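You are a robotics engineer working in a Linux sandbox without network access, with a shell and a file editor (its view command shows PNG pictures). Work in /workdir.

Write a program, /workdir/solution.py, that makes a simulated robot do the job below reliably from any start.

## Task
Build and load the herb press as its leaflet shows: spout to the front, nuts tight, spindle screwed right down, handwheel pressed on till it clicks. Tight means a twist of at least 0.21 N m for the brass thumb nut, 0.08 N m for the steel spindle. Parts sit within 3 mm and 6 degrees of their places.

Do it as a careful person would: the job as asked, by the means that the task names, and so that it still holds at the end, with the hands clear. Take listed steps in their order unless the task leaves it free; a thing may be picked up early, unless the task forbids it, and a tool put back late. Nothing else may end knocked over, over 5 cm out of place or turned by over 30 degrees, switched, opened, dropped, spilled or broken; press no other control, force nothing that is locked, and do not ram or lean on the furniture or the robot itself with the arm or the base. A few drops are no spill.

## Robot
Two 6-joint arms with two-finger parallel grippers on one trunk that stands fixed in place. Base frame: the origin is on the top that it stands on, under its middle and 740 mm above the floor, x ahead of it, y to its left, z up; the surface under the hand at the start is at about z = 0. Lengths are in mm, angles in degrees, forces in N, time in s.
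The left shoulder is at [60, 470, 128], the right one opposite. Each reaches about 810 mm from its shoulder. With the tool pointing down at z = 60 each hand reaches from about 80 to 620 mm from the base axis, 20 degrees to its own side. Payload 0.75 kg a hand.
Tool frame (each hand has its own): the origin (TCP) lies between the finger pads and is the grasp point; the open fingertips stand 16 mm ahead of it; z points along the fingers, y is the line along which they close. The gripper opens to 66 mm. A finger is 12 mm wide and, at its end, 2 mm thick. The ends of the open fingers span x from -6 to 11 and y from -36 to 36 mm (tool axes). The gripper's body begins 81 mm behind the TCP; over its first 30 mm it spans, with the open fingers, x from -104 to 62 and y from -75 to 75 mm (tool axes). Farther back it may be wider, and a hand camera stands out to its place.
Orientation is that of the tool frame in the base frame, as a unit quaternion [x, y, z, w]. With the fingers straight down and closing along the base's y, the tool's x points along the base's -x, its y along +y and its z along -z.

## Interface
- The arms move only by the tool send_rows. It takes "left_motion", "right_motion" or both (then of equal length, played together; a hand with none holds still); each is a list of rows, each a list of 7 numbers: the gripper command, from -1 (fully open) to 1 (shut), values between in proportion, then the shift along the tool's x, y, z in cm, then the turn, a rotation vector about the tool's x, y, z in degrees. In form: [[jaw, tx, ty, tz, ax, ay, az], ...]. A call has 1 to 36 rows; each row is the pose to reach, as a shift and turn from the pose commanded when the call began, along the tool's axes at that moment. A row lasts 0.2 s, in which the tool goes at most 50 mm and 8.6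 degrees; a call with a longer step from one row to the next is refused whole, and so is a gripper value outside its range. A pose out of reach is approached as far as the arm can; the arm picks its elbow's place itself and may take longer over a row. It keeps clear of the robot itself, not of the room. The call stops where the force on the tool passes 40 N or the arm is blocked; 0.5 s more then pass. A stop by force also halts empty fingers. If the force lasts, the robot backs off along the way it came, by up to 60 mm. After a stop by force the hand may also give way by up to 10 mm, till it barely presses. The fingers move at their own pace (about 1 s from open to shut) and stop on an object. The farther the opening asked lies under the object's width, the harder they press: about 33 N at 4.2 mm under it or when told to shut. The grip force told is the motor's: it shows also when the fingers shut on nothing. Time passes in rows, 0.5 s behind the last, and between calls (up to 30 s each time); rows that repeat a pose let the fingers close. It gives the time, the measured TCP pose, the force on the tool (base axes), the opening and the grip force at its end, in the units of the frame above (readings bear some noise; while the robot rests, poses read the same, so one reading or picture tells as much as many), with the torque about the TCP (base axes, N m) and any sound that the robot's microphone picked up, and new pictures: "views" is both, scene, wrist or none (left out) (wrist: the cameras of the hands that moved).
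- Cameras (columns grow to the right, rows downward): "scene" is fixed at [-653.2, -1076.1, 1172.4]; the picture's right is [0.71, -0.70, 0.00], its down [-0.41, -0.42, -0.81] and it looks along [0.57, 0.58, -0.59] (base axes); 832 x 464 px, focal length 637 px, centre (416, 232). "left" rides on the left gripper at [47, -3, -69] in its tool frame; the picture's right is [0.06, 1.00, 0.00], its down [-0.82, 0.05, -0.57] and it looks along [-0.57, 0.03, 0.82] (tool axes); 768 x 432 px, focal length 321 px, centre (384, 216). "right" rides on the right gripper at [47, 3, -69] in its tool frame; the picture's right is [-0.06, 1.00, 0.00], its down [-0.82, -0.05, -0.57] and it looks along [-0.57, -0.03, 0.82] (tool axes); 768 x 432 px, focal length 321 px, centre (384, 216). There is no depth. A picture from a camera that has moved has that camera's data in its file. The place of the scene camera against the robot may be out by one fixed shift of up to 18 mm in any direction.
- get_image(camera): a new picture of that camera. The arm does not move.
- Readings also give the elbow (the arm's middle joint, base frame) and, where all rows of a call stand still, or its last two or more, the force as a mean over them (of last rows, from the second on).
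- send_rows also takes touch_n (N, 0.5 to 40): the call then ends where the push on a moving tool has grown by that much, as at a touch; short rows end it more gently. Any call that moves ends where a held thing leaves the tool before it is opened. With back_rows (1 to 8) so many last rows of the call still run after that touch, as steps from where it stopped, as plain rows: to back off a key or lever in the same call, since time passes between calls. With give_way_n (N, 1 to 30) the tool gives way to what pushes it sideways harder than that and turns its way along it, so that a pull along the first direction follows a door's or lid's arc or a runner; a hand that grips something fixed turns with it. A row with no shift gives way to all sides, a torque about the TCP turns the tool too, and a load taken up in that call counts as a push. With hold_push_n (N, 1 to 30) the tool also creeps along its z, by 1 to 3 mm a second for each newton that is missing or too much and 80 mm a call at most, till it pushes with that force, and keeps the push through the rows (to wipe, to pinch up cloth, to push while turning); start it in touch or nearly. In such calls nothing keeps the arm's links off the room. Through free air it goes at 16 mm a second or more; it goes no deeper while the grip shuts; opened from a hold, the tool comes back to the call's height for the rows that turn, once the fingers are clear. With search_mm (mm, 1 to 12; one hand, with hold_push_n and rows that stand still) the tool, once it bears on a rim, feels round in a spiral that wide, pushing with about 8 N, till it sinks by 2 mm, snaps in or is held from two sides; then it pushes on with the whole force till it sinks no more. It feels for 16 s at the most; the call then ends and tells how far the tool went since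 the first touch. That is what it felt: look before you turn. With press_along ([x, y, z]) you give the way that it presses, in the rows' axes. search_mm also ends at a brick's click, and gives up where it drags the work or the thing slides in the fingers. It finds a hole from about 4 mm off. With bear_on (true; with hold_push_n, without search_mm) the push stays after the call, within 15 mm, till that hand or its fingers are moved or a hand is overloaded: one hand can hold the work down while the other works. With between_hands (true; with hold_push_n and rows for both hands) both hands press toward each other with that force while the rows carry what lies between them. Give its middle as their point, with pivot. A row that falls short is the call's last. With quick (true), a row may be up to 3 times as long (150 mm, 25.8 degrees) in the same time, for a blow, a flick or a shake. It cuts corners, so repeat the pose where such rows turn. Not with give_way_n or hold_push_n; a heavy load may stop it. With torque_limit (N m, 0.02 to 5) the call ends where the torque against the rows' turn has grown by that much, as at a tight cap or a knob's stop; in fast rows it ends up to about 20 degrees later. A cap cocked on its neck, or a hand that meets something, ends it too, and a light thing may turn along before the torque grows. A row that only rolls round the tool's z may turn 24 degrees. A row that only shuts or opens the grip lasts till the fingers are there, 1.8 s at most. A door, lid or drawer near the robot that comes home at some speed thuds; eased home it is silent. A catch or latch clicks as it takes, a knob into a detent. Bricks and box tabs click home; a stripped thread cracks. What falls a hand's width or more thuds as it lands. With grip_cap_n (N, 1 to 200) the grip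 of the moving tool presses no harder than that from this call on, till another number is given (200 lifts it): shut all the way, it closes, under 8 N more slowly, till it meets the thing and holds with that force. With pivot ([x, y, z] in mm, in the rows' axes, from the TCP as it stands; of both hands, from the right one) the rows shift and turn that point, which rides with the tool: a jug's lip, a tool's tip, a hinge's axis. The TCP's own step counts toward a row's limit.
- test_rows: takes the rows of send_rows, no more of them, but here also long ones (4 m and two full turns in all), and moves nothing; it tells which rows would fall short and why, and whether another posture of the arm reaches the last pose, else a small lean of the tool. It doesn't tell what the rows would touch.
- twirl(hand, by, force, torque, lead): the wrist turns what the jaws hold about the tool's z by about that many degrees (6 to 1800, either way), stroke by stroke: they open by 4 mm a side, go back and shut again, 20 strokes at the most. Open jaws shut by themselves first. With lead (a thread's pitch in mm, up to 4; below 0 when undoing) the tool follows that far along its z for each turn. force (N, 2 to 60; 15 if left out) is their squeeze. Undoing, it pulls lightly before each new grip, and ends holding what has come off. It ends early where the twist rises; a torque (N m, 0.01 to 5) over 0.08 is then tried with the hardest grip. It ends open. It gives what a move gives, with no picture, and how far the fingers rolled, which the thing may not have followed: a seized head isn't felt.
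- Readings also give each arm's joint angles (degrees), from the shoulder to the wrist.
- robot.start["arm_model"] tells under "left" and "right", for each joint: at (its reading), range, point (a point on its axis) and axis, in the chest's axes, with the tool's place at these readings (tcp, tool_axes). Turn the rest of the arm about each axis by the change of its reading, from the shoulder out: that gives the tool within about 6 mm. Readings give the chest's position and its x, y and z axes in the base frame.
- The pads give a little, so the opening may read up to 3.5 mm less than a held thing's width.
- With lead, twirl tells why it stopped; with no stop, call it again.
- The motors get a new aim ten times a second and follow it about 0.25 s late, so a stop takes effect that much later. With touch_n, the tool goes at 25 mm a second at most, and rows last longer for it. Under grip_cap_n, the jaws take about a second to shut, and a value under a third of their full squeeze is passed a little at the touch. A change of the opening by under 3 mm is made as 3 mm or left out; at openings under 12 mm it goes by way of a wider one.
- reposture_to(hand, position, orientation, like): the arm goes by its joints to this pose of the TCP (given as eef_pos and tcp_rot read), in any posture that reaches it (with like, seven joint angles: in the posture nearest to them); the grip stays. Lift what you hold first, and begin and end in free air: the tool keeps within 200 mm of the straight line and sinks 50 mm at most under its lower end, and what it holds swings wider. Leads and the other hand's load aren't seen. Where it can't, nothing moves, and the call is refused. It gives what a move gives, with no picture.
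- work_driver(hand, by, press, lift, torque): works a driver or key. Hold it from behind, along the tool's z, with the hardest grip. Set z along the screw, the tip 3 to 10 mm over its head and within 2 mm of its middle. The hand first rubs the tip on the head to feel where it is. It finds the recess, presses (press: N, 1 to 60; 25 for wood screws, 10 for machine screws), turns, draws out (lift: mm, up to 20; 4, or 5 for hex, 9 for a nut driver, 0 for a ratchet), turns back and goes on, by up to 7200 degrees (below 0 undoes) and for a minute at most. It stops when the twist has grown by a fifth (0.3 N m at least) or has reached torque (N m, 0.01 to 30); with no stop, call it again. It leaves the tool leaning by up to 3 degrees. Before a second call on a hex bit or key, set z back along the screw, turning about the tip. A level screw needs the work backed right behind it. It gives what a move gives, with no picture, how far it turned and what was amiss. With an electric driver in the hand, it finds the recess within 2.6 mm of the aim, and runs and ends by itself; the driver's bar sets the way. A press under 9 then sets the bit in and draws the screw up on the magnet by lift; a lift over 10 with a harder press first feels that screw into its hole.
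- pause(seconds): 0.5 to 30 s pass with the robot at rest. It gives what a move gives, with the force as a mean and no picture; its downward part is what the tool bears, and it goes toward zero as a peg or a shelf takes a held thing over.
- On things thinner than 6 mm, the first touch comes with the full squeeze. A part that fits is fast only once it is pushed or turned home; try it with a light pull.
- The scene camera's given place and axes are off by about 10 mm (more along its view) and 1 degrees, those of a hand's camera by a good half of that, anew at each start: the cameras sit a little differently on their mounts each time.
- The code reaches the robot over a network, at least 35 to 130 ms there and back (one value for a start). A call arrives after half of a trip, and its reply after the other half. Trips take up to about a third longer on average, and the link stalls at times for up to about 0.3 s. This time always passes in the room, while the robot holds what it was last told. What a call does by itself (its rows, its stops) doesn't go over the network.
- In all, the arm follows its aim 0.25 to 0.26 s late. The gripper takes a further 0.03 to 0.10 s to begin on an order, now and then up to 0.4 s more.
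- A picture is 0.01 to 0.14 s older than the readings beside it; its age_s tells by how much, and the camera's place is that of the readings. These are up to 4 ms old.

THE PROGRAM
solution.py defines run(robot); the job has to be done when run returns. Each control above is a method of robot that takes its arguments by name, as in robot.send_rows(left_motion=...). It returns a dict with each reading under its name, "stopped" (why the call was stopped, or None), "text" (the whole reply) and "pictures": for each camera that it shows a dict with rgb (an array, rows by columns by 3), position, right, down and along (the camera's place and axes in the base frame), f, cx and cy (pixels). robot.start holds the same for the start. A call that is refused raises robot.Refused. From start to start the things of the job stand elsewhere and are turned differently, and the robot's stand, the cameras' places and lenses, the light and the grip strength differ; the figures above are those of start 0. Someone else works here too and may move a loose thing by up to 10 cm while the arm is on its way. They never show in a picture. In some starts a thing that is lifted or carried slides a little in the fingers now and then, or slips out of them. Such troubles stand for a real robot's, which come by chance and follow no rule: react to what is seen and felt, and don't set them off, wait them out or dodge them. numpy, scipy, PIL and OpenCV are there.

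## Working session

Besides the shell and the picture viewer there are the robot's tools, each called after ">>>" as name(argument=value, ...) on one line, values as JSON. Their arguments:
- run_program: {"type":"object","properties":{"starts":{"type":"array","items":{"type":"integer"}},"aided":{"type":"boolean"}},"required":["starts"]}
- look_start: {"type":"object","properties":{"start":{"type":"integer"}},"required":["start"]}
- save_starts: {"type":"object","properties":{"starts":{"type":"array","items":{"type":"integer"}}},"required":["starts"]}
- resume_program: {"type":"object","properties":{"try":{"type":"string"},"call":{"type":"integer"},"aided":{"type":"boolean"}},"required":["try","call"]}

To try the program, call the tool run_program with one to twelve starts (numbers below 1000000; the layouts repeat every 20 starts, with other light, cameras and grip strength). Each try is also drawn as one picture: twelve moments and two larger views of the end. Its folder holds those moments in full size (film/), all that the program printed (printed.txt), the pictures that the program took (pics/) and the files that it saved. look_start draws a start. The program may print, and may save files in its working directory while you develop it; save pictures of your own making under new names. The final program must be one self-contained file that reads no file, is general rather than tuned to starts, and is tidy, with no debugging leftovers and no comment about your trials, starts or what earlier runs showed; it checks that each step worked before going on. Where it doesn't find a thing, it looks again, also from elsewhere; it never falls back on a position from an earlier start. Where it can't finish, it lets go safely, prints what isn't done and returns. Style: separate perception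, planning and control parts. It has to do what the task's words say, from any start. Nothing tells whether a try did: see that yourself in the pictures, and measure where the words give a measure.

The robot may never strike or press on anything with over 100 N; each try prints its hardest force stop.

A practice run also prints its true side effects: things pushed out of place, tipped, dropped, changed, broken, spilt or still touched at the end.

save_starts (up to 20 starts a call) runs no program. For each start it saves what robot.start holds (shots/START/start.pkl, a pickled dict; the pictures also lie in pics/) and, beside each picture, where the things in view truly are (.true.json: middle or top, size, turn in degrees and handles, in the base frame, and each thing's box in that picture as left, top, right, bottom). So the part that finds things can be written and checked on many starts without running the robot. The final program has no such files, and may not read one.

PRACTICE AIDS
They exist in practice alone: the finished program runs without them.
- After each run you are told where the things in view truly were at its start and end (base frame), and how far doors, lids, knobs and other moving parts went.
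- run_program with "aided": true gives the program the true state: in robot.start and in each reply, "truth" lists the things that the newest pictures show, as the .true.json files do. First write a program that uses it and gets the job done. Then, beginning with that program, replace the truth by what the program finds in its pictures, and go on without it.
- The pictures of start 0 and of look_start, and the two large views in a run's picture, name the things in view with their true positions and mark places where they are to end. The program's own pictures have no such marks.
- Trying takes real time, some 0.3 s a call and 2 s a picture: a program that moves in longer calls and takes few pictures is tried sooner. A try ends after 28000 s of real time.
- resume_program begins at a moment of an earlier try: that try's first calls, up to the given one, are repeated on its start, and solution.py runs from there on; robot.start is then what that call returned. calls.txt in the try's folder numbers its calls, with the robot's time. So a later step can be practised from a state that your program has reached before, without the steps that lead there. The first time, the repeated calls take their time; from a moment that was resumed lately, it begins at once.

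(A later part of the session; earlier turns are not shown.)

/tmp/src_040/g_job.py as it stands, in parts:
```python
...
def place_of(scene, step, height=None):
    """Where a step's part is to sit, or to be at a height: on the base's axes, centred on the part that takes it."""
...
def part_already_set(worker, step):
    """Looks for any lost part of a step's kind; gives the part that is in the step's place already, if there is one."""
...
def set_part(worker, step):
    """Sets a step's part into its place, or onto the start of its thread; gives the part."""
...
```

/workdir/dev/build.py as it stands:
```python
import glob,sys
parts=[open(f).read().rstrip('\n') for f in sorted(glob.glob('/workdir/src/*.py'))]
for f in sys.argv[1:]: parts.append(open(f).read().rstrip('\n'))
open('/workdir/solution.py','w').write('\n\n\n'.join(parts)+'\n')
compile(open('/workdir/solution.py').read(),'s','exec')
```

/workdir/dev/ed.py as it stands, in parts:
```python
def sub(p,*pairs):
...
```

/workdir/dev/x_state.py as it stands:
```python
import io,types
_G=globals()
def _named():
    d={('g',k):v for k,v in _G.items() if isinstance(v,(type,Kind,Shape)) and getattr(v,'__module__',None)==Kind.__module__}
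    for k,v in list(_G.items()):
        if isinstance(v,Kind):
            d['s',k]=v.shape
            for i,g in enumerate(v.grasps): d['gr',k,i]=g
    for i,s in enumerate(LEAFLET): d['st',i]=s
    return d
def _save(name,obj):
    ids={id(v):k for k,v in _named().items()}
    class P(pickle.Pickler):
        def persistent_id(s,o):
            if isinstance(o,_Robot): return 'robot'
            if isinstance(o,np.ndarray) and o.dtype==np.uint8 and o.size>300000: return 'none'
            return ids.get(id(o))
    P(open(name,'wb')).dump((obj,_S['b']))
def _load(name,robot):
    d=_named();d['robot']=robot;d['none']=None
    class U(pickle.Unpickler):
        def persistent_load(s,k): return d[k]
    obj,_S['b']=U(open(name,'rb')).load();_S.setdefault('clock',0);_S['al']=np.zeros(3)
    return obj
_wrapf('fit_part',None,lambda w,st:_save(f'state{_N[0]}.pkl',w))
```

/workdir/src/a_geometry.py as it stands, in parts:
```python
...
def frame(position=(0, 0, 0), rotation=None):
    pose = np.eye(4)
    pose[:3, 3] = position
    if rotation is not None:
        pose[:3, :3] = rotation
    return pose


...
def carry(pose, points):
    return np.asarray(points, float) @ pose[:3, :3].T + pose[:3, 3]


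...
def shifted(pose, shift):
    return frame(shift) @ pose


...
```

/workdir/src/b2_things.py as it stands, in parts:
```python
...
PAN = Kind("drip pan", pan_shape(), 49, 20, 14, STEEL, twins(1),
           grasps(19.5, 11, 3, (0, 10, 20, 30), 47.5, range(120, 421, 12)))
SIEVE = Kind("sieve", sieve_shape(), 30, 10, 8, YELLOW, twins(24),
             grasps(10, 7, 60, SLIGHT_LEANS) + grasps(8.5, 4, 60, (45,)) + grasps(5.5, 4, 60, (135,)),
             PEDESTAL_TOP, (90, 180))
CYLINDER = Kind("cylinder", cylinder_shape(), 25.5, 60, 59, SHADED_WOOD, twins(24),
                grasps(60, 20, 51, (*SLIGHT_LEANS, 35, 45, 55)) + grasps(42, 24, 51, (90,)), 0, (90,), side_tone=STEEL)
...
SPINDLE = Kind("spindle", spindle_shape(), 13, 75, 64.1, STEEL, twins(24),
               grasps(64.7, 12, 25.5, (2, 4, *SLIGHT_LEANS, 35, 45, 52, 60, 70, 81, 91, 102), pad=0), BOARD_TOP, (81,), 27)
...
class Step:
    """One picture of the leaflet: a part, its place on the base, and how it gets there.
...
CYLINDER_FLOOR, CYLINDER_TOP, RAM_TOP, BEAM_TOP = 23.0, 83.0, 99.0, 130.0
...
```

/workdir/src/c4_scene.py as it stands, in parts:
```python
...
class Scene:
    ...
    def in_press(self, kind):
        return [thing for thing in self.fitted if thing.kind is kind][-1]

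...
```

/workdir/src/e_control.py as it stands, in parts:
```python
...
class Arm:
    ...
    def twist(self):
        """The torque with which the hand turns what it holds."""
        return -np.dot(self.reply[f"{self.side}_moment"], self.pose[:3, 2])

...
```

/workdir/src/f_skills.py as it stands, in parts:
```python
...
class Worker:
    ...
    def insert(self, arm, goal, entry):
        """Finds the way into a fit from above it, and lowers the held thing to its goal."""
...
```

```bash
cd /workdir; cat src/d_planning.py; cat dev/x_log.py
```

```text
# ======================================================================================
# Planning: which hand takes a part, how, and along which way
# ======================================================================================

def shortfall(value, wanted):
    return max(1 - value / wanted, 0) ** 2


class Obstacles:
    """Points on all that a hand must keep clear of, except one thing."""

    WIDE, NARROW = 13.0, 7.0

    def __init__(self, scene, without=None):
        self.bodies = scene.bodies(without)
        self.known = np.vstack([body.cloud for body in self.bodies + ROBOT_BODIES])
        self.guessed = scene.table.cloud

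    @staticmethod
    def _clearance(body, cloud):
        low, high = body.bounds
        near = cloud[(cloud[:, 2] > low[2] - 30) & (cloud[:, 1] > low[1] - 30) & (cloud[:, 1] < high[1] + 30)]
        near = near[(near[:, 0] > low[0] - 30) & (near[:, 0] < high[0] + 30)]
        return min(body.distance(near).min(), 30) if len(near) else 30

    def _finger_cost(self, tool, gap):
        fingers = Body(finger_shape(round(gap)), tool)
        clear = self._clearance(fingers, self.known)
        if -0.3 < clear < 7:
            clear = min(clear, self.finger_room(tool, gap))
        if clear < -0.3 or fingers.bounds[0][2] < 0.5:
            return np.inf
        return 2 * shortfall(clear, 7) + shortfall(self._clearance(fingers, self.guessed), 9)

    def cost(self, tool, width):
        """How cramped a hand is that opens around something this wide, and how far it had best open.

        The cost is infinite where the hand would touch something.
        """
        palm, wide = Body(PALM, tool), min(width + self.WIDE, FULL_GAP)
        clear = min(self._clearance(palm, self.known), palm.bounds[0][2])
        if clear < 4:
            return np.inf, wide
        cost, gap = self._finger_cost(tool, wide), wide
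        if cost > 0.6 and width + self.NARROW < wide:
            cost, gap = min((cost, gap), (self._finger_cost(tool, width + self.NARROW) + 0.6, width + self.NARROW))
        return cost + 3 * shortfall(clear, 25) + shortfall(self._clearance(palm, self.guessed), 20), gap

    def clearance(self, tool, gap, hold=None):
        """The least distance from a hand, with what it holds, to anything."""
        bodies = [Body(finger_shape(round(gap)), tool), Body(PALM, tool)]
        bodies += [Body(hold.thing.kind.shape, tool @ hold.grip)] if hold else []
        return min(min(self._clearance(body, self.known), self._clearance(body, self.guessed) + 6,
                       body.bounds[0][2]) for body in bodies)

    def finger_room(self, tool, gap):
        """The least distance from the ends of the fingers to a known body."""
        ends = carry(tool, finger_ends(round(gap)))
        return min(body.distance(ends).min() for body in self.bodies)

    def room(self, tool):
        """The least distance from an empty hand to anything, however far it opens."""
        return min(self.clearance(tool, gap) for gap in (0, FULL_GAP / 2, FULL_GAP))


@dataclass
class Move:
    """One carry: an arm takes a thing by a grasp to a goal, which is a stopover unless it is final."""
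    arm: object
    grasp: Grasp
    goal: np.ndarray
    final: bool = True


class Planner:
    """Chooses grasps, stopovers and routes; it counts how often an arm has failed to get hold of a thing by a grasp."""

    STOPOVER_COST, FAILURE_COST, MARGIN = 3.0, 1.5, 20.0

    def __init__(self, scene, arms):
        self.scene, self.arms = scene, arms
        self.failures = Counter()

    @staticmethod
    def posture_cost(arm, tool, rise, least_slack):
        """How awkward a pose of the tool, and the pose so much above it, are for an arm."""
        if tool[2, 2] > -0.45:
            return np.inf
        slack = min(arm.calibration.slack(shifted(tool, z * UP)) for z in (0, rise))
        if slack < least_slack:
            return np.inf
        q, off_plumb = arm.calibration.rough_joints(tool), np.pi - tilt_of(tool)
        return (1.5 * shortfall(slack, 14) + 0.25 * (q[5] / np.pi) ** 2 + 0.3 * (q[3] / np.pi) ** 2
                + 0.5 * (off_plumb / (25 * DEG)) ** 2 + 80 * tool[2, 1] ** 2)

    def best_twin(self, arm, kind, pose, tool_in_part, width, obstacles, rise, least_slack=-5):
        """Of the poses that are the same to a part as this one, the handiest: (cost, pose)."""
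        options = [(self.posture_cost(arm, pose @ twin @ tool_in_part, rise, least_slack), pose @ twin)
                   for twin in kind.twins]
        best = np.inf, None
        for cost, option in sorted(options, key=lambda item: item[0]):
            if cost >= best[0]:
                break
            cost += obstacles.cost(option @ tool_in_part, width)[0]
            if cost < best[0]:
                best = cost, option
        return best

    def _costs(self, kind, pose, obstacles, choices, rise=15, taking=False):
        """The cost of each (arm, grasp) for setting down or taking a part at this pose, where it is possible."""
        costs = {}
        for arm, grasp in choices:
            tool_in_part = grasp.approach if taking else grasp.pose
            costs[arm, grasp], _ = self.best_twin(arm, kind, pose, tool_in_part, grasp.width, obstacles, rise, 0)
        return {choice: cost for choice, cost in costs.items() if cost < np.inf}

    def _choices(self, kind, most_lean=np.pi):
        return [(arm, grasp) for arm in self.arms for grasp in kind.grasps if abs(grasp.lean) <= most_lean]

    def _picks(self, thing, obstacles, most_lean=np.pi):
        """The cost of each (arm, grasp) by which a thing can be taken where it is."""
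        costs = self._costs(thing.kind, thing.pose, obstacles, self._choices(thing.kind, most_lean), taking=True)
        return {choice: cost + self.FAILURE_COST * self.failures[(thing, *choice)] for choice, cost in costs.items()}

    def regrasp(self, thing, most_lean):
        """The handiest way to take hold of a thing where it is."""
        costs = self._picks(thing, Obstacles(self.scene, thing), most_lean)
        if not costs:
            raise Trouble(f"no hand reaches the {thing.kind.name}")
        return Move(*min(costs, key=lambda choice: costs[choice] + abs(choice[1].lean) / (2 * DEG)), thing.pose)

    def carry(self, thing, goal, rise):
        """The next move that brings a thing toward its goal, and the cost of the whole way."""
        kind, obstacles = thing.kind, Obstacles(self.scene, thing)
        picks = self._picks(thing, obstacles)
        places = self._costs(kind, goal, obstacles, self._choices(kind), rise)
        options = [(picks[choice] + cost, Move(*choice, goal)) for choice, cost in places.items() if choice in picks]
        direct = min([cost for cost, _ in options], default=np.inf)
        if picks and places and direct > min(picks.values()) + min(places.values()) + self.STOPOVER_COST + 0.5:
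            options += self._stopovers(thing, obstacles, picks, places)
        if not options:
            raise Trouble(f"no way was found to bring the {kind.name} to its place")
        return min(options, key=lambda option: option[0])

    def _stopovers(self, thing, obstacles, picks, places):
        """Ways by a spot on the table where the part is put down and taken anew."""
        kind = thing.kind
        picks, places = ({choice: costs[choice] for choice in sorted(costs, key=costs.get)[:30]}
                         for costs in (picks, places))
        turns = [frame(rotation=rot_z(yaw * DEG)) for yaw in range(0, 360, 45)]
        rests = [] if kind is SPINDLE else turns[:1] if kind.round else turns
        if tilt_of(thing.pose) > 0.5 or kind is SPINDLE:
            rests += [turn @ rest for turn in turns for rest in kind.tipped]
        options = []
        for spot in self._free_spots(kind, obstacles, *(min(costs, key=costs.get)[0] for costs in (picks, places))):
            for pose in (shifted(rest, spot - carry(rest, (0, 0, kind.height / 2)) * [1, 1, 0]) for rest in rests):
                down, up = self._costs(kind, pose, obstacles, picks), self._costs(kind, pose, obstacles, places, taking=True)
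                if down and up:
                    first = min(down, key=lambda choice: down[choice] + picks[choice])
                    cost = down[first] + picks[first] + min(up[choice] + places[choice] for choice in up)
                    options.append((cost + self.STOPOVER_COST, Move(*first, pose, final=False)))
        return options

    def _free_spots(self, kind, obstacles, *arms, count=5):
        """A few spots of bare table, apart from each other, that are near to these arms."""
        spots = level_grid((110, -380), (520, 380), 15, 0).reshape(-1, 3)
        room = np.minimum(cKDTree(obstacles.known[:, :2]).query(spots[:, :2])[0],
                          [self.scene.table.room_at(spot) for spot in spots]) - kind.span
        reach = np.max([np.linalg.norm((spots - arm.linkage.shoulder)[:, :2], axis=1) for arm in arms], axis=0)
        cost = np.maximum(reach - 500, 0) / 40 + np.maximum(55 - room, 0) / 25 + np.abs(spots[:, 0] - 250) / 500
        chosen = []
        for spot in spots[room > 10][np.argsort(cost[room > 10])]:
            if len(chosen) < count and all(np.linalg.norm(spot - other) > 40 for other in chosen):
                chosen.append(spot)
        return chosen

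    def release_pose(self, hold, goal):
        """The lowest pose, at or a little above a goal, at which the fingers have room to let go of a thing."""
        obstacles = Obstacles(self.scene, hold.thing)
        for pose in (shifted(goal, rise * UP) for rise in stations(0, 10, 0.5)):
            if min(obstacles.finger_room(hold.tool_for(pose), hold.grasp.width + more) for more in (0, 3, 6)) > 1.5:
                return pose
        return goal

    def viewpoint(self, arm, point, distance, slant, heading=None):
        """A handy pose from which a hand's camera sees a point from this far, this much off the vertical."""
        obstacles, options = Obstacles(self.scene), []
        ahead = np.arctan2(*(point - arm.linkage.shoulder)[1::-1])
        for turn, pitch in itertools.product(range(-120, 121, 30) if heading is None else [heading], range(-30, 41, 10)):
            facing = rot_z(ahead + turn * DEG)
            eye = point + distance * facing @ [-np.sin(slant), 0, np.cos(slant)]
            axes = facing @ rot_y(-pitch * DEG) @ FINGERS_DOWN
            tool = arm.calibration.reachable(frame(eye - axes @ arm.camera.mount[:3, 3], axes))
            aside = carry(inverse(tool @ arm.camera.mount), point)
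            aside = np.linalg.norm(aside[:2]) / max(aside[2], 1)
            cost = self.posture_cost(arm, tool, 0, -5) + 6 * aside ** 2 + 0.3 * np.linalg.norm(
                twist_between(arm.pose, tool)[3:])
            if cost < np.inf and aside < 0.45 and obstacles.room(tool) > 12:
                options.append((cost, tool))
        return min(options, key=lambda option: option[0])[1] if options else None

    def route(self, arm, tool, hold=None):
        """Postures that take an arm, clear of everything, to a pose of its tool."""
        obstacles = Obstacles(self.scene, hold.thing if hold else None)
        start, goal = arm.q, arm.calibration.posture(tool)
        best = -np.inf, None
        for back, inward, level in itertools.product((0, 45), (0, 90, -70), (0, 110, 150, 190, 230, 280)):
            way = self._climb(arm, start, back, level, inward) + self._climb(arm, goal, back, level, inward)[::-1]
            margin, least = self._margin(arm, way, obstacles, hold)
            if margin >= 0:
                return way[1:]
            if least > 0 and margin > best[0]:
                best = margin, way[1:]
        if best[1] is None:
            raise Trouble(f"the {arm.side} arm finds no free way")
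        return best[1]

    def _climb(self, arm, q, back, level, inward):
        """Postures from q so far back along the fingers, straight up to a level, and there in toward the shoulder."""
        poses = [arm.calibration.pose(q) @ frame(-distance * UP) for distance in stations(0, back, 45)]
        poses += [shifted(poses[-1], rise * UP) for rise in stations(0, max(level - poses[-1][2, 3], 0), 45)[1:]]
        if inward:
            poses.append(shifted(poses[-1], inward * unit((arm.linkage.shoulder - poses[-1][:3, 3]) * [1, 1, 0])))
        return [q] + [arm.calibration.posture(pose) for pose in poses[1:]]

    def _margin(self, arm, way, obstacles, hold):
        """By how much a way is clearer than it need be, and its least clearance; near its ends less is asked."""
        postures = [way[0]]
        for a, b in zip(way, way[1:]):
            postures += list(np.linspace(a, b, int(np.abs((b - a) * [5, 5, 5, 2, 2, 1]).max() / 0.17) + 2)[1:])
        poses = np.array([arm.calibration.pose(q) for q in postures])
        gone = np.r_[0, np.cumsum(np.linalg.norm(np.diff(poses[:, :3, 3], axis=0), axis=1))]
        clear = np.array([obstacles.clearance(pose, arm.gap, hold) for pose in poses])
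        wanted = np.minimum(np.minimum(clear[0] + 0.25 * gone, clear[-1] + 0.25 * (gone[-1] - gone)) - 4, self.MARGIN)
        return (clear - wanted).min(), clear.min() - min(clear[0], clear[-1], 2) + 2
import pickle,time,traceback
_run=run
_L=open('trace.txt','w',buffering=1);_N=[0];_S={}
def _say(*a,**k): print(*a,file=_L,**k)
def _f(a,n=1): return '['+' '.join(f'{x:.{n}f}' for x in np.ravel(a))+']'
def _ps(P): return _f(P[:3,3]-_S.get('b',0))+_f(np.r_[P[0,2],P[1,2],yaw_of(P)]/DEG)
class _Robot:
    def __init__(s,r): s._r=r;s.start=r.start;s.Refused=r.Refused
    def __getattr__(s,n):
        f=getattr(s._r,n)
        def g(**k):
            _N[0]+=1;r=f(**k);_S['clock']=r.get('clock') or _S.get('clock')
            if 'truth' in r and n=='get_image':_S['truth']=r['truth']
            t=r['text']
            if n in('twirl',) or r.get('stopped') or 'short by' in t or any(w in t.lower() for w in('click','snap','thud','crack','sound','heard')):
                _say(f'   #{_N[0]} {n}',{a:b for a,b in k.items() if 'motion' not in a},'STOP' if r.get('stopped') else '',' | '.join(l for l in t.split('\n') if not l.startswith(('left_','right_','chest','clock')) and 'joints allow' not in l)[:700])
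            return r
        return g
def _wrap(cls,name,after,before=None):
    f=getattr(cls,name)
    def g(*a,**k):
        if before: before(*a,**k)
        r=f(*a,**k)
        if after: after(r,*a,**k)
        return r
    setattr(cls,name,g)
def _wrapf(name,after,before=None):
    f=globals()[name]
    def g(*a,**k):
        if before: before(*a,**k)
        r=f(*a,**k)
        if after: after(r,*a,**k)
        return r
    globals()[name]=g
_P=[];_fits=[]
def _tr(th):
    T=[t for t in _S.get('truth',[]) if t['name'].split()[-1]==th.kind.name.split()[-1]]
    if not T: return ''
    c=th.middle-(th.pose[:3,0]*10.5 if th.kind is PAN else 0);t=min(T,key=lambda t:np.linalg.norm(c-t['centre']))
    b=_S['b'];B=np.array([350,round(b[1]/50)*50,0])
    return f" err{_f(c-b-(t['centre']-B))} true{_f(t['centre']-B,0)} tilt {t['tilt']}"+('' if th.kind.round else f" yaw {t['yaw']}")
def _looked(r,arm):
    r.id=len(_P);_P.append(dict(n=_N[0],side=arm.side,q=r.q,gap=r.gap,f=r.focal,jpg=cv2.imencode('.jpg',r.rgb[:,:,::-1],[1,97,cv2.IMWRITE_JPEG_SAMPLING_FACTOR,cv2.IMWRITE_JPEG_SAMPLING_FACTOR_444])[1],shot=r,truth=_S.get('truth')))
    if len(_P)>44:
        _keep(_P[-4])
def _keep(p):
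    s=p.pop('shot',None)
    if s is not None: p.update(tool=s.tool,mount=s.camera.mount,wood=s.camera.wood)
def _scene(r,*a):
    _S['b']=r.base[:3,3].copy();_S['scene']=r;_say('base',_f(r.base[:3,3]),_f(yaw_of(r.base)/DEG))
    pickle.dump((r.base,[(t.kind.name,t.pose) for t in r.things],r.table.__dict__),open('scene.pkl','wb'))
    for t in r.things:_say('  ',t.kind.name,_ps(t.pose),'None' if t.lost else '')
def _note(shot):
    if 'scene' in _S and hasattr(shot,'id'):_P[shot.id]['things']=[(t.kind.name,t.pose.copy()) for t in _S['scene'].things]
def _sc():
    s=' '.join(f'{f.score:.2f}/{f.count}' for f in _fits[-3:]);_fits.clear();return s
_wrap(Arm,'look',_looked);_wrapf('first_scene',_scene);_wrapf('fit_bodies',lambda r,*a,**k:_fits.append(r))
_wrap(Scene,'sight',lambda r,s,shot:(_note(shot),_say(f'  #{_N[0]} pic{shot.id}',_sc(),_f(twist_between(_S['t0'],shot.tool)[:3]) if r else '',end='')),lambda s,shot:(_S.update(t0=shot.tool),_fits.clear()))
_wrap(Scene,'locate',lambda r,s,shot,th,*a,**k:_say('     locate',th.kind.name,_sc(),None if r is None else _ps(r)+_tr(Thing(th.kind,r))))
_wrap(Hold,'measure',lambda r,h,shot:(_note(shot),_say('     hold',r,_sc(),_f(twist_between(inverse(h.grasp.pose),h.grip)*[1,1,1,57,57,57]),_ps(h.thing.pose),_tr(h.thing))))
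_wrap(Hold,'seems_to_have_slid',lambda r,h,shot:(_note(shot),_say('     slid?',r,_sc(),_tr(Thing(h.thing.kind,shot.tool@h.grip)))))
_wrap(Worker,'pick',lambda r,w,th,m:_say(f'  #{_N[0]} gripped gap {m.arm.gap}',m.arm.reply[m.arm.side+'_grip_force'],_f(twist_between(inverse(w.hold.grasp.pose),w.hold.grip)*[1,1,1,57,57,57])),lambda w,th,m:_say(f'#{_N[0]} t={_S.get("clock")} PICK',th.kind.name,m.arm.side,round(m.grasp.lean/DEG),m.final,_ps(th.pose)))
def _al(r,arm,pose,point,*a,**k):
    now=arm.calibration.pose(arm._nodded(arm.q,point,carry(pose,point)[2]));_S['al']=carry(pose,point)
    _say(f'  #{_N[0]} align',r,'off',_f(np.r_[carry(now,point)-carry(pose,point),twist_between(pose,now)[3:]/DEG]),f'h{arm.height(point)-carry(pose,point)[2]:.1f}',_f(arm.q/DEG,0) if k.get('tries',8)==3 or a[1:2]==(2.0,) else '')
_wrap(Arm,'align',_al)
_wrap(Arm,'dip',lambda r,arm,point,z,*a,**k:_say(f'  #{_N[0]} dip to {z:.1f} short {r:.1f} xy',_f((carry(arm.pose,point)-_S['al'])[:2]),'F',arm.reply[arm.side+'_force']))
_A=[]
_wrap(Arm,'send',lambda r,arm,aims,**k:_A.append((_N[0],arm.side,_S['pre'],np.array(aims),arm.q.copy(),r)),lambda arm,aims,**k:_S.update(pre=(arm.aim.copy(),arm.q.copy())))
_wrap(Arm,'push',lambda r,arm,*a,**k:_say(f'     #{_N[0]} push',_ps(arm.pose),'F',arm.reply[arm.side+'_force']))
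_wrap(Arm,'roll',lambda r,arm,a,pace,*b,**k:_say(f' {arm.q[5]/DEG:.0f}:{arm.twist:.2f}',end='') if pace<5 else pace<20 and _say(f'  #{_N[0]} stroke',r,f'{arm.q[5]/DEG:.0f} {arm.twist:.2f} gap {arm.gap}',_f(arm.pose[:3,3]-_S['b']),'F',arm.reply[arm.side+'_force']))
_wrapf('find_stray',lambda r,sh,th,*a:_say('  find',len(sh),round(r[0],2),_ps(r[1]),round(tilt_of(r[1])/DEG),_tr(Thing(th.kind,r[1]))))
_wrapf('fit_part',None,lambda w,st:_say(f'==== #{_N[0]} t={_S.get("clock")}',st.kind.name))
def _inside(r,s,shot,th):
    p=Tube(16,th.kind.face,th.kind.face+.1).surface(3)+th.pose[:3,3];p=p[shot.sees(p,s.blockers(shot,th.middle,th))];t=shot.tones(p) if len(p) else np.zeros((1,3))
    _say('     inside',r,len(p),_f(np.median(t,0),2),_f([likeness(t,(*k.tone[:2],(-9,9))).mean() for k in(SIEVE,BAG,DIVIDER)],2),_tr(th))
_wrap(Scene,'shows_inside',_inside)
_wrap(Worker,'screw',lambda r,w,th,*a:_say(),lambda w,th,*a:_say(f'#{_N[0]} SCREW'))
_wrap(Worker,'_tighten',lambda r,*a:_say(' tight',r))
_wrap(Worker,'check_place',lambda r,w,th,p:_say('     CHECKED',_f(th.top-Thing(th.kind,p).top),_tr(th)))
_ti=Trouble.__init__
def _tinit(s,*a): _ti(s,*a);_say(f'  #{_N[0]} TROUBLE',*a)
Trouble.__init__=_tinit
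def run(robot):
    t0=time.time()
    try: _run(_Robot(robot))
    except Exception: _say(traceback.format_exc());print(traceback.format_exc().split(chr(10))[-2])
    for p in _P:_keep(p)
    pickle.dump(_A,open('aims.pkl','wb'))
    pickle.dump((_P,_S['scene'].base if 'scene' in _S else None),open('log.pkl','wb'));_say('end',_N[0],_S['clock'],round(time.time()-t0),round(time.process_time()))
_wrap(Planner,'release_pose',lambda r,s,h,g:r[2,3]>g[2,3] and _say('     raised',round(r[2,3]-g[2,3],1)))
_wrap(Worker,'let_go',lambda r,w,arm:_say('     let go gap',arm.gap))
_wrap(Arm,'hoist',lambda r,arm,p,z:_S['h0']<z and _say(f'  #{_N[0]} hoist {_S["h0"]-z:.1f} -> {arm.height(p)-z:.1f}'),lambda arm,p,z:_S.update(h0=arm.height(p)))
```

```bash
cd /workdir; timeout 100 python3 dev/offs.py | cut -c1-170
```

```text
== drip pan
038_start15  r0    holderr -1.3 1.8 | align -0.5 0.0 | dip -1.8 -0.6 | seen 0.1 -0.9 | err -0.3 0.1 | true -10 -1
038_start2   l-10  holderr -0.6 1.3 | align 0.4 -0.1 | dip -0.3 1.1 | seen -0.1 0.3 | err 0.4 0.2 | true -11 0
039_start13  r30   holderr 1.9 2.4 | align -0.4 0.1 | dip 1.8 0.5 | seen -0.2 -0.3 | err 0.3 0.7 | true -11 -1
039_start6   r10   holderr 0.2 0.4 | align -0.3 0.1 | dip -0.4 -0.9 | seen -0.7 -0.9 | err -0.1 -0.0 | true -11 -1
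040_start13  r30   holderr 1.9 2.5 | align -0.4 0.2 | dip 1.3 0.1 | seen 0.1 -0.4 | err -0.4 0.6 | true -10 -1
040_start4   r0    holderr -0.2 -0.4 | align 0.3 0.1 | dip -1.6 -0.9 | seen -0.6 -0.2 | err -0.1 0.1 | true -11 0
041_start1   r0    holderr -0.1 0.2 | align -0.0 -0.0 | dip -1.1 -0.6 | seen -0.2 -0.6 | err 0.1 0.2 | true -11 -1
041_start5   r20   holderr 0.8 -0.9 | align -0.1 -0.1 | dip -0.2 -1.6 | seen -0.5 -0.6 | err 0.1 -0.5 | true -11 0
042_start8   r30   holderr 1.8 -0.4 | align -0.1 -0.4 | dip 0.7 -0.9 | seen -0.6 -0.9 | err -0.1 0.0 | true -11 -1
042_start9   r20   holderr -0.3 0.9 | align 0.4 -0.1 | dip -0.6 -0.8 | seen -0.2 -1.1 | err -0.6 -0.4 | true -10 -1
045_start18  r20   holderr 0.3 -0.7 | align -0.2 0.0 | dip -0.6 -1.5 | seen -1.1 -0.4 | err -0.6 -0.6 | true -11 0
045_start19  r0    holderr -0.4 0.2 | align -0.1 0.1 | dip -0.4 -0.7 | seen 0.1 -0.9 | err 0.5 -0.6 | true -11 0
046_start10  r20   holderr 1.3 0.2 | align -0.4 0.0 | dip -0.4 -0.1 | seen -1.2 -0.1 | err 0.3 -0.2 | true -12 0
046_start11  r10   holderr 1.1 1.7 | align 0.3 0.3 | dip -0.3 -0.4 | seen -0.5 -0.9 | err 0.2 -0.1 | true -11 -1
mean [  0.5   0.7  -0.1   0.   -0.3  -0.5  -0.4  -0.6  -0.   -0.  -10.9  -0.6] 
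sd   [1.  1.1 0.3 0.2 1.  0.7 0.4 0.4 0.3 0.4 0.5 0.5]
== sieve
038_start15  l8    holderr 0.4 0.3 | align -0.1 0.4 | dip -0.5 1.2 | seen -0.5 0.1 | err 0.5 0.2 | true -1 0
038_start2   l0    holderr 0.0 -0.4 | align 0.0 0.3 | dip -0.0 0.7 | seen 0.1 0.9 | err 0.1 -0.1 | true 0 1
039_start13  l0    holderr 0.3 0.4 | align 0.3 0.1 | dip -0.0 -0.3 | seen -0.1 -0.5 | err -0.1 -0.5 | true 0 0
039_start6   l0    holderr -0.1 0.5 | align -0.5 0.1 | dip -0.6 0.7 | seen -1.5 -0.5 | err -0.5 0.6 | true -1 -1
040_start13  l0    holderr 0.5 0.2 | align -0.3 -0.3 | dip -0.7 0.9 | seen -0.5 0.5 | err 0.5 0.5 | true -1 0
040_start4   l8    holderr 0.2 -0.2 | align -0.2 0.3 | dip -0.7 0.4 | seen -0.8 0.1 | err 0.1 0.2 | true -1 0
041_start1   l0    holderr -0.4 -0.0 | align -0.2 0.4 | dip 0.6 1.1 | seen 0.1 0.3 | err 0.1 -0.7 | true 0 1
041_start5   l0    holderr 0.3 -0.1 | align -0.2 -0.2 | dip -0.6 0.6 | seen -1.1 -0.1 | err -0.1 -0.0 | true -1 0
042_start8   l0    holderr -0.4 0.2 | align -0.1 -0.0 | dip 0.0 0.3 | seen -0.8 -0.8 | err 0.3 0.2 | true -1 -1
042_start9   l0    holderr 0.0 0.3 | align -0.2 -0.2 | dip -0.6 0.3 | seen -0.8 -0.9 | err 0.1 0.1 | true -1 -1
045_start18  l0    holderr -0.4 -0.1 | align -0.3 0.1 | dip -0.4 0.5 | seen -1.3 -0.1 | err -0.3 -0.1 | true -1 0
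045_start19  l8    holderr 0.2 -0.1 | align -0.2 -0.2 | dip -0.5 0.4 | seen -0.5 -0.4 | err 0.5 -0.4 | true -1 0
046_start10  l0    holderr -0.4 -0.2 | align -0.3 0.0 | dip -0.4 0.5 | seen -1.7 0.2 | err 0.3 0.3 | true -2 0
046_start11  l0    holderr -0.0 -0.1 | align 0.3 0.1 | dip 0.0 0.9 | seen -0.6 -0.6 | err -0.6 -0.6 | true 0 0
mean [ 0.   0.  -0.1  0.1 -0.3  0.6 -0.7 -0.1  0.1 -0.  -0.8 -0.1] 
sd   [0.3 0.3 0.2 0.2 0.4 0.4 0.5 0.5 0.3 0.4 0.6 0.6]
== cylinder
038_start15  r0    holderr 0.3 0.9 | align 0.4 0.0 | dip 0.2 -0.0 | seen -1.0 -0.4 | err -0.3 0.1 | true 0 0
038_start2   l8    holderr 0.0 -0.0 | align 0.3 0.1 | dip -0.9 0.3 | seen -1.6 0.7 | err 0.3 0.2 | true -1 1
039_start13  l0    holderr 0.3 -0.0 | align 0.1 0.2 | dip 0.3 0.6 | seen -0.1 0.4 | err 0.4 -0.0 | true 0 0
039_start6   r-16  holderr -0.3 0.1 | align 0.0 -0.3 | dip 0.3 -0.8 | seen -1.0 -1.9 | err -0.2 0.2 | true -1 -2
040_start13  l0    holderr 0.5 -0.3 | align 0.3 0.3 | dip 0.4 -0.1 | seen -0.9 0.8 | err -0.3 -0.5 | true 0 1
040_start4   r0    holderr 0.4 0.7 | align 0.3 0.2 | dip -0.4 0.4 | seen -1.0 0.2 | err 0.1 0.4 | true -1 0
041_start1   r-35  holderr -0.3 0.1 | align -0.1 0.1 | dip -0.5 -0.2 | seen -0.6 -0.1 | err -0.7 -0.3 | true 0 0
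041_start5   r-16  holderr -0.4 0.5 | align -0.1 -0.4 | dip -0.0 -0.1 | seen -0.7 0.3 | err 0.1 0.3 | true -1 0
042_start8   l-25  holderr -0.1 0.2 | align -0.0 -0.2 | dip 0.3 -0.2 | seen 0.0 -0.8 | err 1.2 0.2 | true -1 -1
042_start9   r-8   holderr 0.2 0.2 | align 0.3 -0.4 | dip 0.5 -0.8 | seen -1.0 -0.7 | err -0.2 0.9 | true -1 -2
045_start18  r-16  holderr -0.3 -0.2 | align 0.3 -0.3 | dip -0.2 -1.3 | seen -1.1 -1.2 | err 0.0 -0.1 | true -1 -1
045_start19  r-25  holderr 0.5 -0.4 | align 0.1 0.0 | dip -0.3 -0.9 | seen 0.1 -1.5 | err 1.1 -0.5 | true -1 -1
046_start10  r-16  holderr -0.0 -0.6 | align -0.4 -0.1 | dip -1.1 -1.0 | seen -2.6 -0.7 | err -0.3 -0.6 | true -3 0
046_start11  r-8   holderr 0.4 0.0 | align -0.1 -0.2 | dip -0.7 -0.7 | seen -1.3 -0.3 | err -0.2 0.2 | true -1 -1
mean [ 0.1  0.1  0.1 -0.1 -0.2 -0.3 -0.9 -0.4  0.1  0.  -0.9 -0.4] 
sd   [0.3 0.4 0.2 0.2 0.5 0.6 0.7 0.8 0.5 0.4 0.7 0.9]
== herb bag
038_start15  r0    holderr 0.1 0.6 | align -0.0 -0.0 | dip 0.1 0.3 | seen | err 0.3 -0.3 | true 0 1
038_start15  r-8   holderr -0.1 0.9 | align 0.0 -0.2 | dip -0.7 -0.9 | seen | err 1.3 1.7 | true -1 -1
038_start2   r16   holderr -0.2 -0.1 | align 0.3 0.0 | dip 0.7 1.0 | seen | err 0.3 0.7 | true 0 1
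038_start2   r16   holderr -0.7 -0.5 | align 0.1 -0.3 | dip -0.8 -0.3 | seen | err 0.3 -0.3 | true 0 2
039_start13  l8    holderr 0.3 -0.3 | align 0.3 -0.1 | dip 0.4 -0.6 | seen | err 1.9 -2.4 | true -1 2
039_start13  l35   holderr 0.0 -0.2 | align -0.2 -0.1 | dip 0.2 0.0 | seen | err -0.1 0.6 | true 1 -1
039_start6   r16   holderr -0.6 0.1 | align 0.0 -0.1 | dip -0.0 -0.8 | seen | err -0.5 -2.8 | true -1 1
039_start6   r16   holderr 0.2 -0.3 | align -0.1 0.2 | dip 0.1 0.2 | seen | err -0.5 -0.8 | true -1 -1
040_start13  l8    holderr 0.4 0.3 | align -0.0 0.3 | dip -0.5 1.2 | seen | err 1.3 0.1 | true -1 0
040_start13  l35   holderr -0.6 -0.4 | align 0.1 -0.5 | dip 1.3 -0.5 | seen | err 0.3 2.1 | true 0 -2
040_start4   r0    holderr -0.0 -0.8 | align 0.1 0.1 | dip 0.5 0.7 | seen | err -0.9 -0.5 | true 0 1
040_start4   r16   holderr -0.4 0.2 | align 0.0 0.4 | dip 0.0 0.1 | seen | err -0.9 -2.5 | true 0 3
041_start1   r0    holderr -0.3 0.2 | align -0.3 -0.7 | dip -0.8 -0.3 | seen | err 1.1 -0.5 | true -2 0
041_start1   r0    holderr 0.1 -0.1 | align -0.1 0.1 | dip -0.4 -0.6 | seen | err 1.1 -1.5 | true -2 1
041_start5   r16   holderr -0.8 -0.0 | align -0.0 -0.1 | dip 0.2 -1.0 | seen | err -0.1 0.4 | true -1 0
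041_start5   r16   holderr -0.1 -0.2 | align 0.1 -0.5 | dip -0.0 -1.1 | seen | err -0.1 0.4 | true -1 0
042_start8   l0    holderr 0.8 -0.2 | align 0.1 -0.2 | dip -0.0 1.0 | seen | err 1.5 1.2 | true -1 -2
042_start8   r25   holderr -0.4 -0.3 | align 0.3 -0.1 | dip 0.4 0.7 | seen | err 0.5 -1.8 | true 0 1
042_start9   l8    holderr -0.8 0.3 | align -0.4 -0.1 | dip -0.5 -0.3 | seen | err -0.5 0.5 | true -1 -2
042_start9   r-16  holderr -0.2 0.5 | align 0.2 -0.1 | dip -0.3 -1.1 | seen | err 0.5 0.5 | true -2 -2
045_start18  r16   holderr -0.4 -1.0 | align 0.3 -0.2 | dip -0.2 -1.2 | seen | err 0.2 0.9 | true -1 -2
045_start18  r16   holderr 0.1 -0.7 | align -0.1 0.1 | dip 0.4 -0.4 | seen | err 0.2 -0.1 | true -1 -1
045_start19  r0    holderr 0.2 -0.4 | align -0.3 0.1 | dip -0.4 -0.5 | seen | err 1.1 -0.4 | true -1 -1
045_start19  r8    holderr 0.3 0.2 | align 0.1 -0.3 | dip 0.2 0.7 | seen | err 2.1 -1.4 | true -2 0
046_start10  r16   holderr 0.2 -0.3 | align -0.0 0.2 | dip -0.4 -0.1 | seen | err 0.1 0.6 | true -4 -1
046_start10  r16   holderr 0.3 -0.0 | align -0.3 0.2 | dip -0.2 0.4 | seen | err -0.9 0.6 | true -3 -1
046_start11  r16   holderr 0.1 -0.4 | align -0.4 -0.1 | dip -0.2 0.1 | seen | err -1.1 -1.2 | true 0 0
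046_start11  r16   holderr 0.3 -0.1 | align -0.3 -0.3 | dip -0.1 0.4 | seen | err -0.1 -0.2 | true -1 -1
mean [ -0.1  -0.1  -0.   -0.1  -0.   -0.1  29.6 -84.4   0.3  -0.2  -1.   -0.2] 
sd   [  0.4   0.4   0.2   0.2   0.5   0.7  67.5 119.8   0.8   1.2   1.    1.3]
== divider
038_start15  l16   holderr -0.9 0.6 | align -0.2 1.0 | dip 1.1 -0.4 | seen | err 0.3 0.7 | true 0 0
038_start2   l0    holderr 0.0 0.8 | align -0.4 -0.1 | dip 0.4 -0.6 | seen | err 1.3 0.7 | true -1 1
039_start13  l0    holderr -0.4 -0.1 | align -0.1 -0.3 | dip 0.5 -0.2 | seen | err 0.9 -0.4 | true 0 0
039_start6   l0    holderr -0.4 0.4 | align -0.4 0.2 | dip 0.5 -0.9 | seen | err -0.5 -0.8 | true -1 -1
040_start13  l0    holderr -0.2 0.4 | align 0.1 -0.3 | dip 0.2 0.5 | seen | err 1.3 0.1 | true -1 0
040_start4   l16   holderr -0.7 0.4 | align 0.7 0.2 | dip 0.9 -1.2 | seen | err -0.9 -1.5 | true 0 2
041_start1   l0    holderr -0.4 0.8 | align 0.4 0.2 | dip -0.3 1.5 | seen | err 0.1 -1.5 | true -1 1
041_start5   l0    holderr -0.6 0.8 | align 0.0 0.3 | dip -0.3 0.8 | seen | err -0.1 -0.6 | true -1 1
042_start8   l0    holderr -0.0 -0.0 | align -0.2 -0.3 | dip 0.1 0.2 | seen | err 1.5 0.2 | true -1 -1
042_start9   l0    holderr -0.9 0.2 | align 0.1 -0.3 | dip 0.7 -0.8 | seen | err -0.5 -0.5 | true -1 -1
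045_start18  l0    holderr -0.7 -0.2 | align -0.1 0.5 | dip 0.3 -0.6 | seen | err 1.2 -0.1 | true -2 -1
045_start19  l16   holderr -1.3 -0.0 | align -0.2 0.0 | dip -0.2 0.5 | seen | err 1.1 -1.4 | true -1 0
046_start10  l0    holderr -0.8 -0.2 | align 0.0 0.0 | dip -0.1 0.3 | seen | err -0.9 -0.4 | true -3 0
046_start11  l0    holderr -0.6 0.8 | align -0.3 -0.2 | dip -0.5 -0.2 | seen | err -0.1 -0.2 | true -1 -1
mean [-0.6  0.3 -0.   0.1  0.2 -0.1 -8.2 91.   0.3 -0.4 -1.   0. ] 
sd   [  0.3   0.4   0.3   0.4   0.5   0.7   9.7 106.    0.8   0.7   0.8   0.9]
== ram
038_start15  r0    holderr -0.1 0.3 | align 0.8 0.2 | dip -0.1 -0.5 | seen 1.2 1.4 | err -0.2 1.1 | true 1 0
038_start2   r16   holderr -0.1 -0.0 | align -0.4 0.1 | dip -1.0 -1.3 | seen -0.9 0.2 | err 0.2 0.2 | true -1 0
039_start13  r-35  holderr -0.1 0.1 | align -0.1 -0.5 | dip 0.3 -2.1 | seen -0.1 -1.6 | err -0.1 0.4 | true 0 -2
039_start6   l8    holderr -0.5 -0.2 | align 0.2 -1.3 | dip 1.2 0.5 | seen -0.6 -0.5 | err -0.7 0.4 | true 0 -1
040_start13  r-35  holderr 0.0 0.3 | align 0.1 0.2 | dip -0.3 -1.2 | seen 0.8 1.3 | err 14.8 3.3 | true -14 -2
040_start4   r0    holderr 0.2 -0.0 | align 0.2 -0.2 | dip -0.8 -0.7 | seen -0.8 0.2 | err 0.1 0.2 | true -1 0
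041_start1   l16   holderr -0.1 0.4 | align 0.4 -0.2 | dip 0.1 1.5 | seen -1.2 1.2 | err -0.1 0.2 | true -1 1
041_start5   r16   holderr -0.5 -0.0 | align -0.6 -0.2 | dip -0.1 0.5 | seen -1.9 0.4 | err 0.2 -0.5 | true -2 1
042_start8   r25   holderr -0.2 -0.2 | align 0.4 -0.1 | dip -0.3 -0.0 | seen -0.2 -1.0 | err -0.2 0.0 | true 0 -1
042_start9   r16   holderr 0.2 0.0 | align -0.1 0.3 | dip 0.5 -1.3 | seen -1.2 -2.7 | err -0.2 -0.6 | true -1 -2
045_start18  l16   holderr 0.3 0.1 | align 0.3 0.2 | dip -0.0 0.3 | seen -1.2 -0.2 | err -0.2 0.8 | true -1 -1
045_start19  r0    holderr -0.4 -0.1 | align -0.1 -0.2 | dip -0.5 0.7 | seen -0.6 -0.3 | err -1.0 0.2 | true 0 -1
046_start10  r16   holderr -0.5 -0.5 | align 0.3 -0.3 | dip 0.0 0.0 | seen -4.1 -0.9 | err -0.1 0.1 | true -4 -1
046_start11  r16   holderr 0.1 -0.0 | align 0.3 0.3 | dip 0.1 -0.1 | seen -1.9 -1.5 | err -0.8 -0.5 | true -1 -1
mean [-0.1  0.   0.1 -0.1 -0.1 -0.3 -0.9 -0.3  0.8  0.4 -1.8 -0.7] 
sd   [0.3 0.2 0.3 0.4 0.5 0.9 1.2 1.1 3.9 0.9 3.6 1. ]
```

```bash
cd /workdir; cp -r src /tmp/src_046; cat > /tmp/e1.py <<'E'
import sys; sys.path.insert(0,'dev')
from ed import sub
sub('b2_', '''    It is centred on the part of the kind `on`, first meets anything at the height `entry`,
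    and is let go at the height `release`, if that is above its place. A threaded part has
    a pitch and is to be tightened to a twist.
''','''    It goes on the part of the kind `on`, whose middle it may leave by `play` to be nearer to its place.
    It first meets anything at the height `entry`, and is let go at the height `release`, if that is
    above its place. A part that guides loose ones is set anew if it is farther than `within` from
    its place. A threaded part has a pitch and is to be tightened to a twist.
''',
'''    release: float = None
    pitch''','''    release: float = None
    play: float = 0.0
    within: float = np.inf
    pitch''',
'Step(SIEVE, (0, 0, 18), 23, PAN),','Step(SIEVE, (0, 0, 18), 23, PAN, play=1.0),',
'Step(CYLINDER, (0, 0, CYLINDER_FLOOR), 28, SIEVE),','Step(CYLINDER, (0, 0, CYLINDER_FLOOR), 28, SIEVE, play=1.1, within=1.0),')
sub('g_', ('def place_of','def take_part'), '''def place_of(scene, step, height=None):
    """Where a step's part is to sit, or to be at a height: as near to its place as the part that takes it allows."""
    pose = scene.base @ frame((*step.place[:2], height or step.place[2]))
    if step.on is not None:
        under = scene.in_press(step.on)
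        off = ((under.top if under.kind in (CYLINDER, SPINDLE) else under.pose[:3, 3]) - pose[:3, 3]) * [1, 1, 0]
        pose = shifted(pose, off * max(1 - step.play / (np.linalg.norm(off) + 1e-9), 0))
    return pose


''',
'''    thing = part_already_set(worker, step) or set_part(worker, step)
''','''    thing = part_already_set(worker, step) or set_part(worker, step)
    for allowance in (0.0, 0.1, 0.3):
        if np.linalg.norm((thing.middle - carry(worker.scene.base, step.place))[:2]) > step.within + allowance:
            set_part(worker, step)
''')
E
python3 /tmp/e1.py; cat dev/ed.py; sed -n 1,30p src/g_job.py; cat dev/mock.py
```

```text
def sub(p,*pairs):
    import glob
    p=glob.glob('/workdir/src/'+p+'*')[0] if '/' not in p else p
    s=open(p).read()
    for a,b in zip(pairs[::2],pairs[1::2]):
        if isinstance(a,tuple):
            i=s.index(a[0]);j=s.index(a[1],i+1) if a[1] else len(s);s=s[:i]+b+s[j:]
        else:
            assert a in s,(p,a)
            s=s.replace(a,b)
    open(p,'w').write(s)
# ======================================================================================
# The job
# ======================================================================================

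TRIES = 12


def place_of(scene, step, height=None):
    """Where a step's part is to sit, or to be at a height: as near to its place as the part that takes it allows."""
    pose = scene.base @ frame((*step.place[:2], height or step.place[2]))
    if step.on is not None:
        under = scene.in_press(step.on)
        off = ((under.top if under.kind in (CYLINDER, SPINDLE) else under.pose[:3, 3]) - pose[:3, 3]) * [1, 1, 0]
        pose = shifted(pose, off * max(1 - step.play / (np.linalg.norm(off) + 1e-9), 0))
    return pose


def take_part(worker, things, goal, rise):
    """Takes up the handiest of these things so that it can reach a goal, by a stopover if need be."""
    for _ in range(4):
        plans = [(*worker.planner.carry(thing, goal, rise), thing) for thing in things]
        _, move, thing = min(plans, key=lambda plan: plan[0])
        worker.pick(thing, move)
        worker.lift(move.arm)
        if move.final:
            return move.arm, thing
        worker.put_down(move.arm, move.goal)
        things = [thing]
    raise Trouble(f"the {things[0].kind.name} can't be taken so that it reaches its place")

# logic-only test: python3 dev/mock.py [-l] layouts...
import sys,os,glob,pickle,time,traceback
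G={'__name__':'sol'};sys.modules['sol']=type(sys)('sol');G=sys.modules['sol'].__dict__
for f in sorted(glob.glob('/workdir/src/*.py')): exec(compile(open(f).read(),f,'exec'),G)
globals().update({k:v for k,v in G.items() if not k.startswith('__')})
class Mock:
    class Refused(Exception): pass
    def __init__(s):
        s.L={h:Linkage((60,470*g,128)) for h,g in(('left',1),('right',-1))};s.tau=0;s.k=0;s.n=0;s.pics=0;s.t=0
        s.cmd={h:frame((300,110*g,275),FINGERS_DOWN) for h,g in(('left',1),('right',-1))};s.gap=dict(left=66.,right=66.);s.width=0
        s.start={**s.read(),'chest position':[0,0,128],'arm_model':{h:dict(point=[0,[60,470*g,0]]) for h,g in(('left',1),('right',-1))}}
    def read(s,text=''):
        s.n+=1;r=dict(stopped=None,text=text,clock=round(s.t))
        for h,L in s.L.items():
            q=L.solve(s.cmd[h]);assert abs(q[0])<77.5*DEG and abs(q[5])<175*DEG,(h,q/DEG)
            q=q+np.array([0,.35,.3,0,0,0])*DEG;P=L.forward(q)
            r.update({h+'_joint angles':np.insert(q*([-1,1,1,-1,1,-1] if h=='left' else 1)/DEG,2,0).tolist(),h+'_eef_pos':P[:3,3],h+'_tcp_rot':Rotation.from_matrix(P[:3,:3]).as_quat(),h+'_finger_gap':s.gap[h],h+"_force":[0,0,0],h+"_grip_force":0,h+"_moment":[0,0,s.tau]})
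        return r
    def send_rows(s,left_motion=None,right_motion=None,**k):
        h,m=('left',left_motion) if left_motion else('right',right_motion);r=m[-1];s.t+=.5+.2*len(m)
        for x in m[::2] if 'S' in ST else []:
            T=s.cmd[h]@frame(np.array(x[1:4])*10,rot_exp(np.array(x[4:])*DEG));p=s.L[h].chain(s.L[h].solve(T))[1]
            c=np.vstack([ST['S'].table.cloud]+[b.cloud for b in ST['S'].bodies(ST['W'].hold and ST['W'].hold.thing)]);d=cKDTree(np.linspace(p[2],p[3],30)).query(c[c[:,2]>70])[0].min()
            ST['fore']=min(ST.get('fore',(999,)),(round(d),out[-1] if out else ''))
        s.cmd[h]=s.cmd[h]@frame(np.array(r[1:4])*10,rot_exp(np.array(r[4:])*DEG));s.gap[h]=max((1-r[0])*33,s.width-1);r=s.read('snap' if s.gap[h]>0 or 1 else '')
        if 'torque_limit' in k:
            s.k+=1
            if s.k%4==0: s.tau=.5;r['stopped']='torque';s.cmd[h]=s.cmd[h]@frame(rotation=rot_z(-1));r.update({a:b for a,b in s.read().items() if a!='stopped'})
        return r
    def reposture_to(s,hand,position,orientation,like=None): s.cmd[hand]=frame(position,Rotation.from_quat(orientation).as_matrix());return s.read()
    def get_image(s,camera): s.pics+=1;return {**s.read(),'pictures':{camera:dict(rgb=np.zeros((432,768,3),'u1'),f=321,cx=384,cy=216)}}
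    def twirl(s,hand,**k): s.gap[hand]=s.width+8;return s.read(MOCK_TWIRL)
    def pause(s,seconds): return s.read()
MOCK_TWIRL='tight torque';ST={}
def load(n):
    B,T,M=pickle.load(open(f'/workdir/scenes/{n}.pkl','rb'));S=Scene(B);K={k.name:k for k in KIT};S.things=[Thing(K[a],p) for a,p in T];S.table=TableMap.__new__(TableMap);S.table.__dict__.update(M);return S
G['first_scene']=lambda sweeps:load(N);Scene.sight=lambda s,shot:False;Scene.locate=lambda s,shot,th,*a,**k:th.pose.copy()
Hold._fits=lambda s,shot:[Fit(np.eye(4),None,.6,.6,1,100)]*2
Arm._lead=lambda s,q,rising:-np.array([0,.35,.3,0,0,0])*DEG+np.where(rising,s.lead_trim[True],s.lead_trim[False])
_pick=Worker.pick
def pick(s,th,m,*a,**k):
    R.width=m.grasp.width;out.append(f'{th.kind.name.split()[-1][:4]}:{m.arm.side[0]}{m.grasp.lean/DEG:.0f}'+('' if m.final else f'@{m.goal[0,3]:.0f},{m.goal[1,3]:.0f}'));return _pick(s,th,m,*a,**k)
Worker.pick=pick
Scene.shows_inside=lambda s,shot,th:True
G['find_stray']=lambda shots,lost,*a:(.6,lost.pose)
_fit=G['fit_part']
def fit(w,st):
    ST.update(S=w.scene,W=w)
    if '-s' in sys.argv: w.search(w.scene.loose(st.kind)[0])
    return _fit(w,st)
G['fit_part']=fit
if '-t' in sys.argv:
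    G['_say']=lambda *a,**k:None
    exec(open('/workdir/dev/x_tip.py').read().replace("7:'drop'","7:1").replace("12:'drop',",""),G)
if '-f' in sys.argv:
    G['_say']=lambda *a,**k:None;exec(open('/workdir/dev/x_flip.py').read(),G);G['run']=G['_run']
if '-l' in sys.argv: os.chdir('/tmp');exec(compile(open('/workdir/dev/x_log.py').read(),'x_log','exec'),G)
for N in [a for a in sys.argv[1:] if a[0]!='-']:
    G.get('_did',set()).clear();ST.clear();R=Mock();out=[];t0=time.time()
    try: G['run'](R)
    except Exception: print(traceback.format_exc()[-900:])
    print(N,' '.join(out),ST.get('fore'),'calls',R.n,'cpu',round(time.time()-t0),flush=True)
```

```bash
cd /workdir; export OMP_NUM_THREADS=1; timeout 500 python3 dev/mock.py r039_start13 3; python3 dev/build.py dev/x_log.py dev/x_state.py
```

```text
The press is built and loaded.
r039_start13 pan:r30 siev:l0 cyli:l0 bag:l8 divi:l0 bag:l25 ram:r-35 pill:l0 pill:l0 cros:l8 nut:l-3 nut:l0 nut:l-3 nut:l0 spin:l60 spin:l0 hand:l0 (77, 'bag:l25') calls 522 cpu 12
The press is built and loaded.
3 pan:l20 siev:l0 cyli:r-16 bag:r16 divi:l0 bag:r16 ram:r16 pill:l0 pill:l25 cros:r25 nut:l-3 nut:l0 nut:l-16 nut:r0 spin:l-91@163,325 spin:l45 spin:l0 hand:l8 (120, 'siev:l0') calls 545 cpu 13
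```

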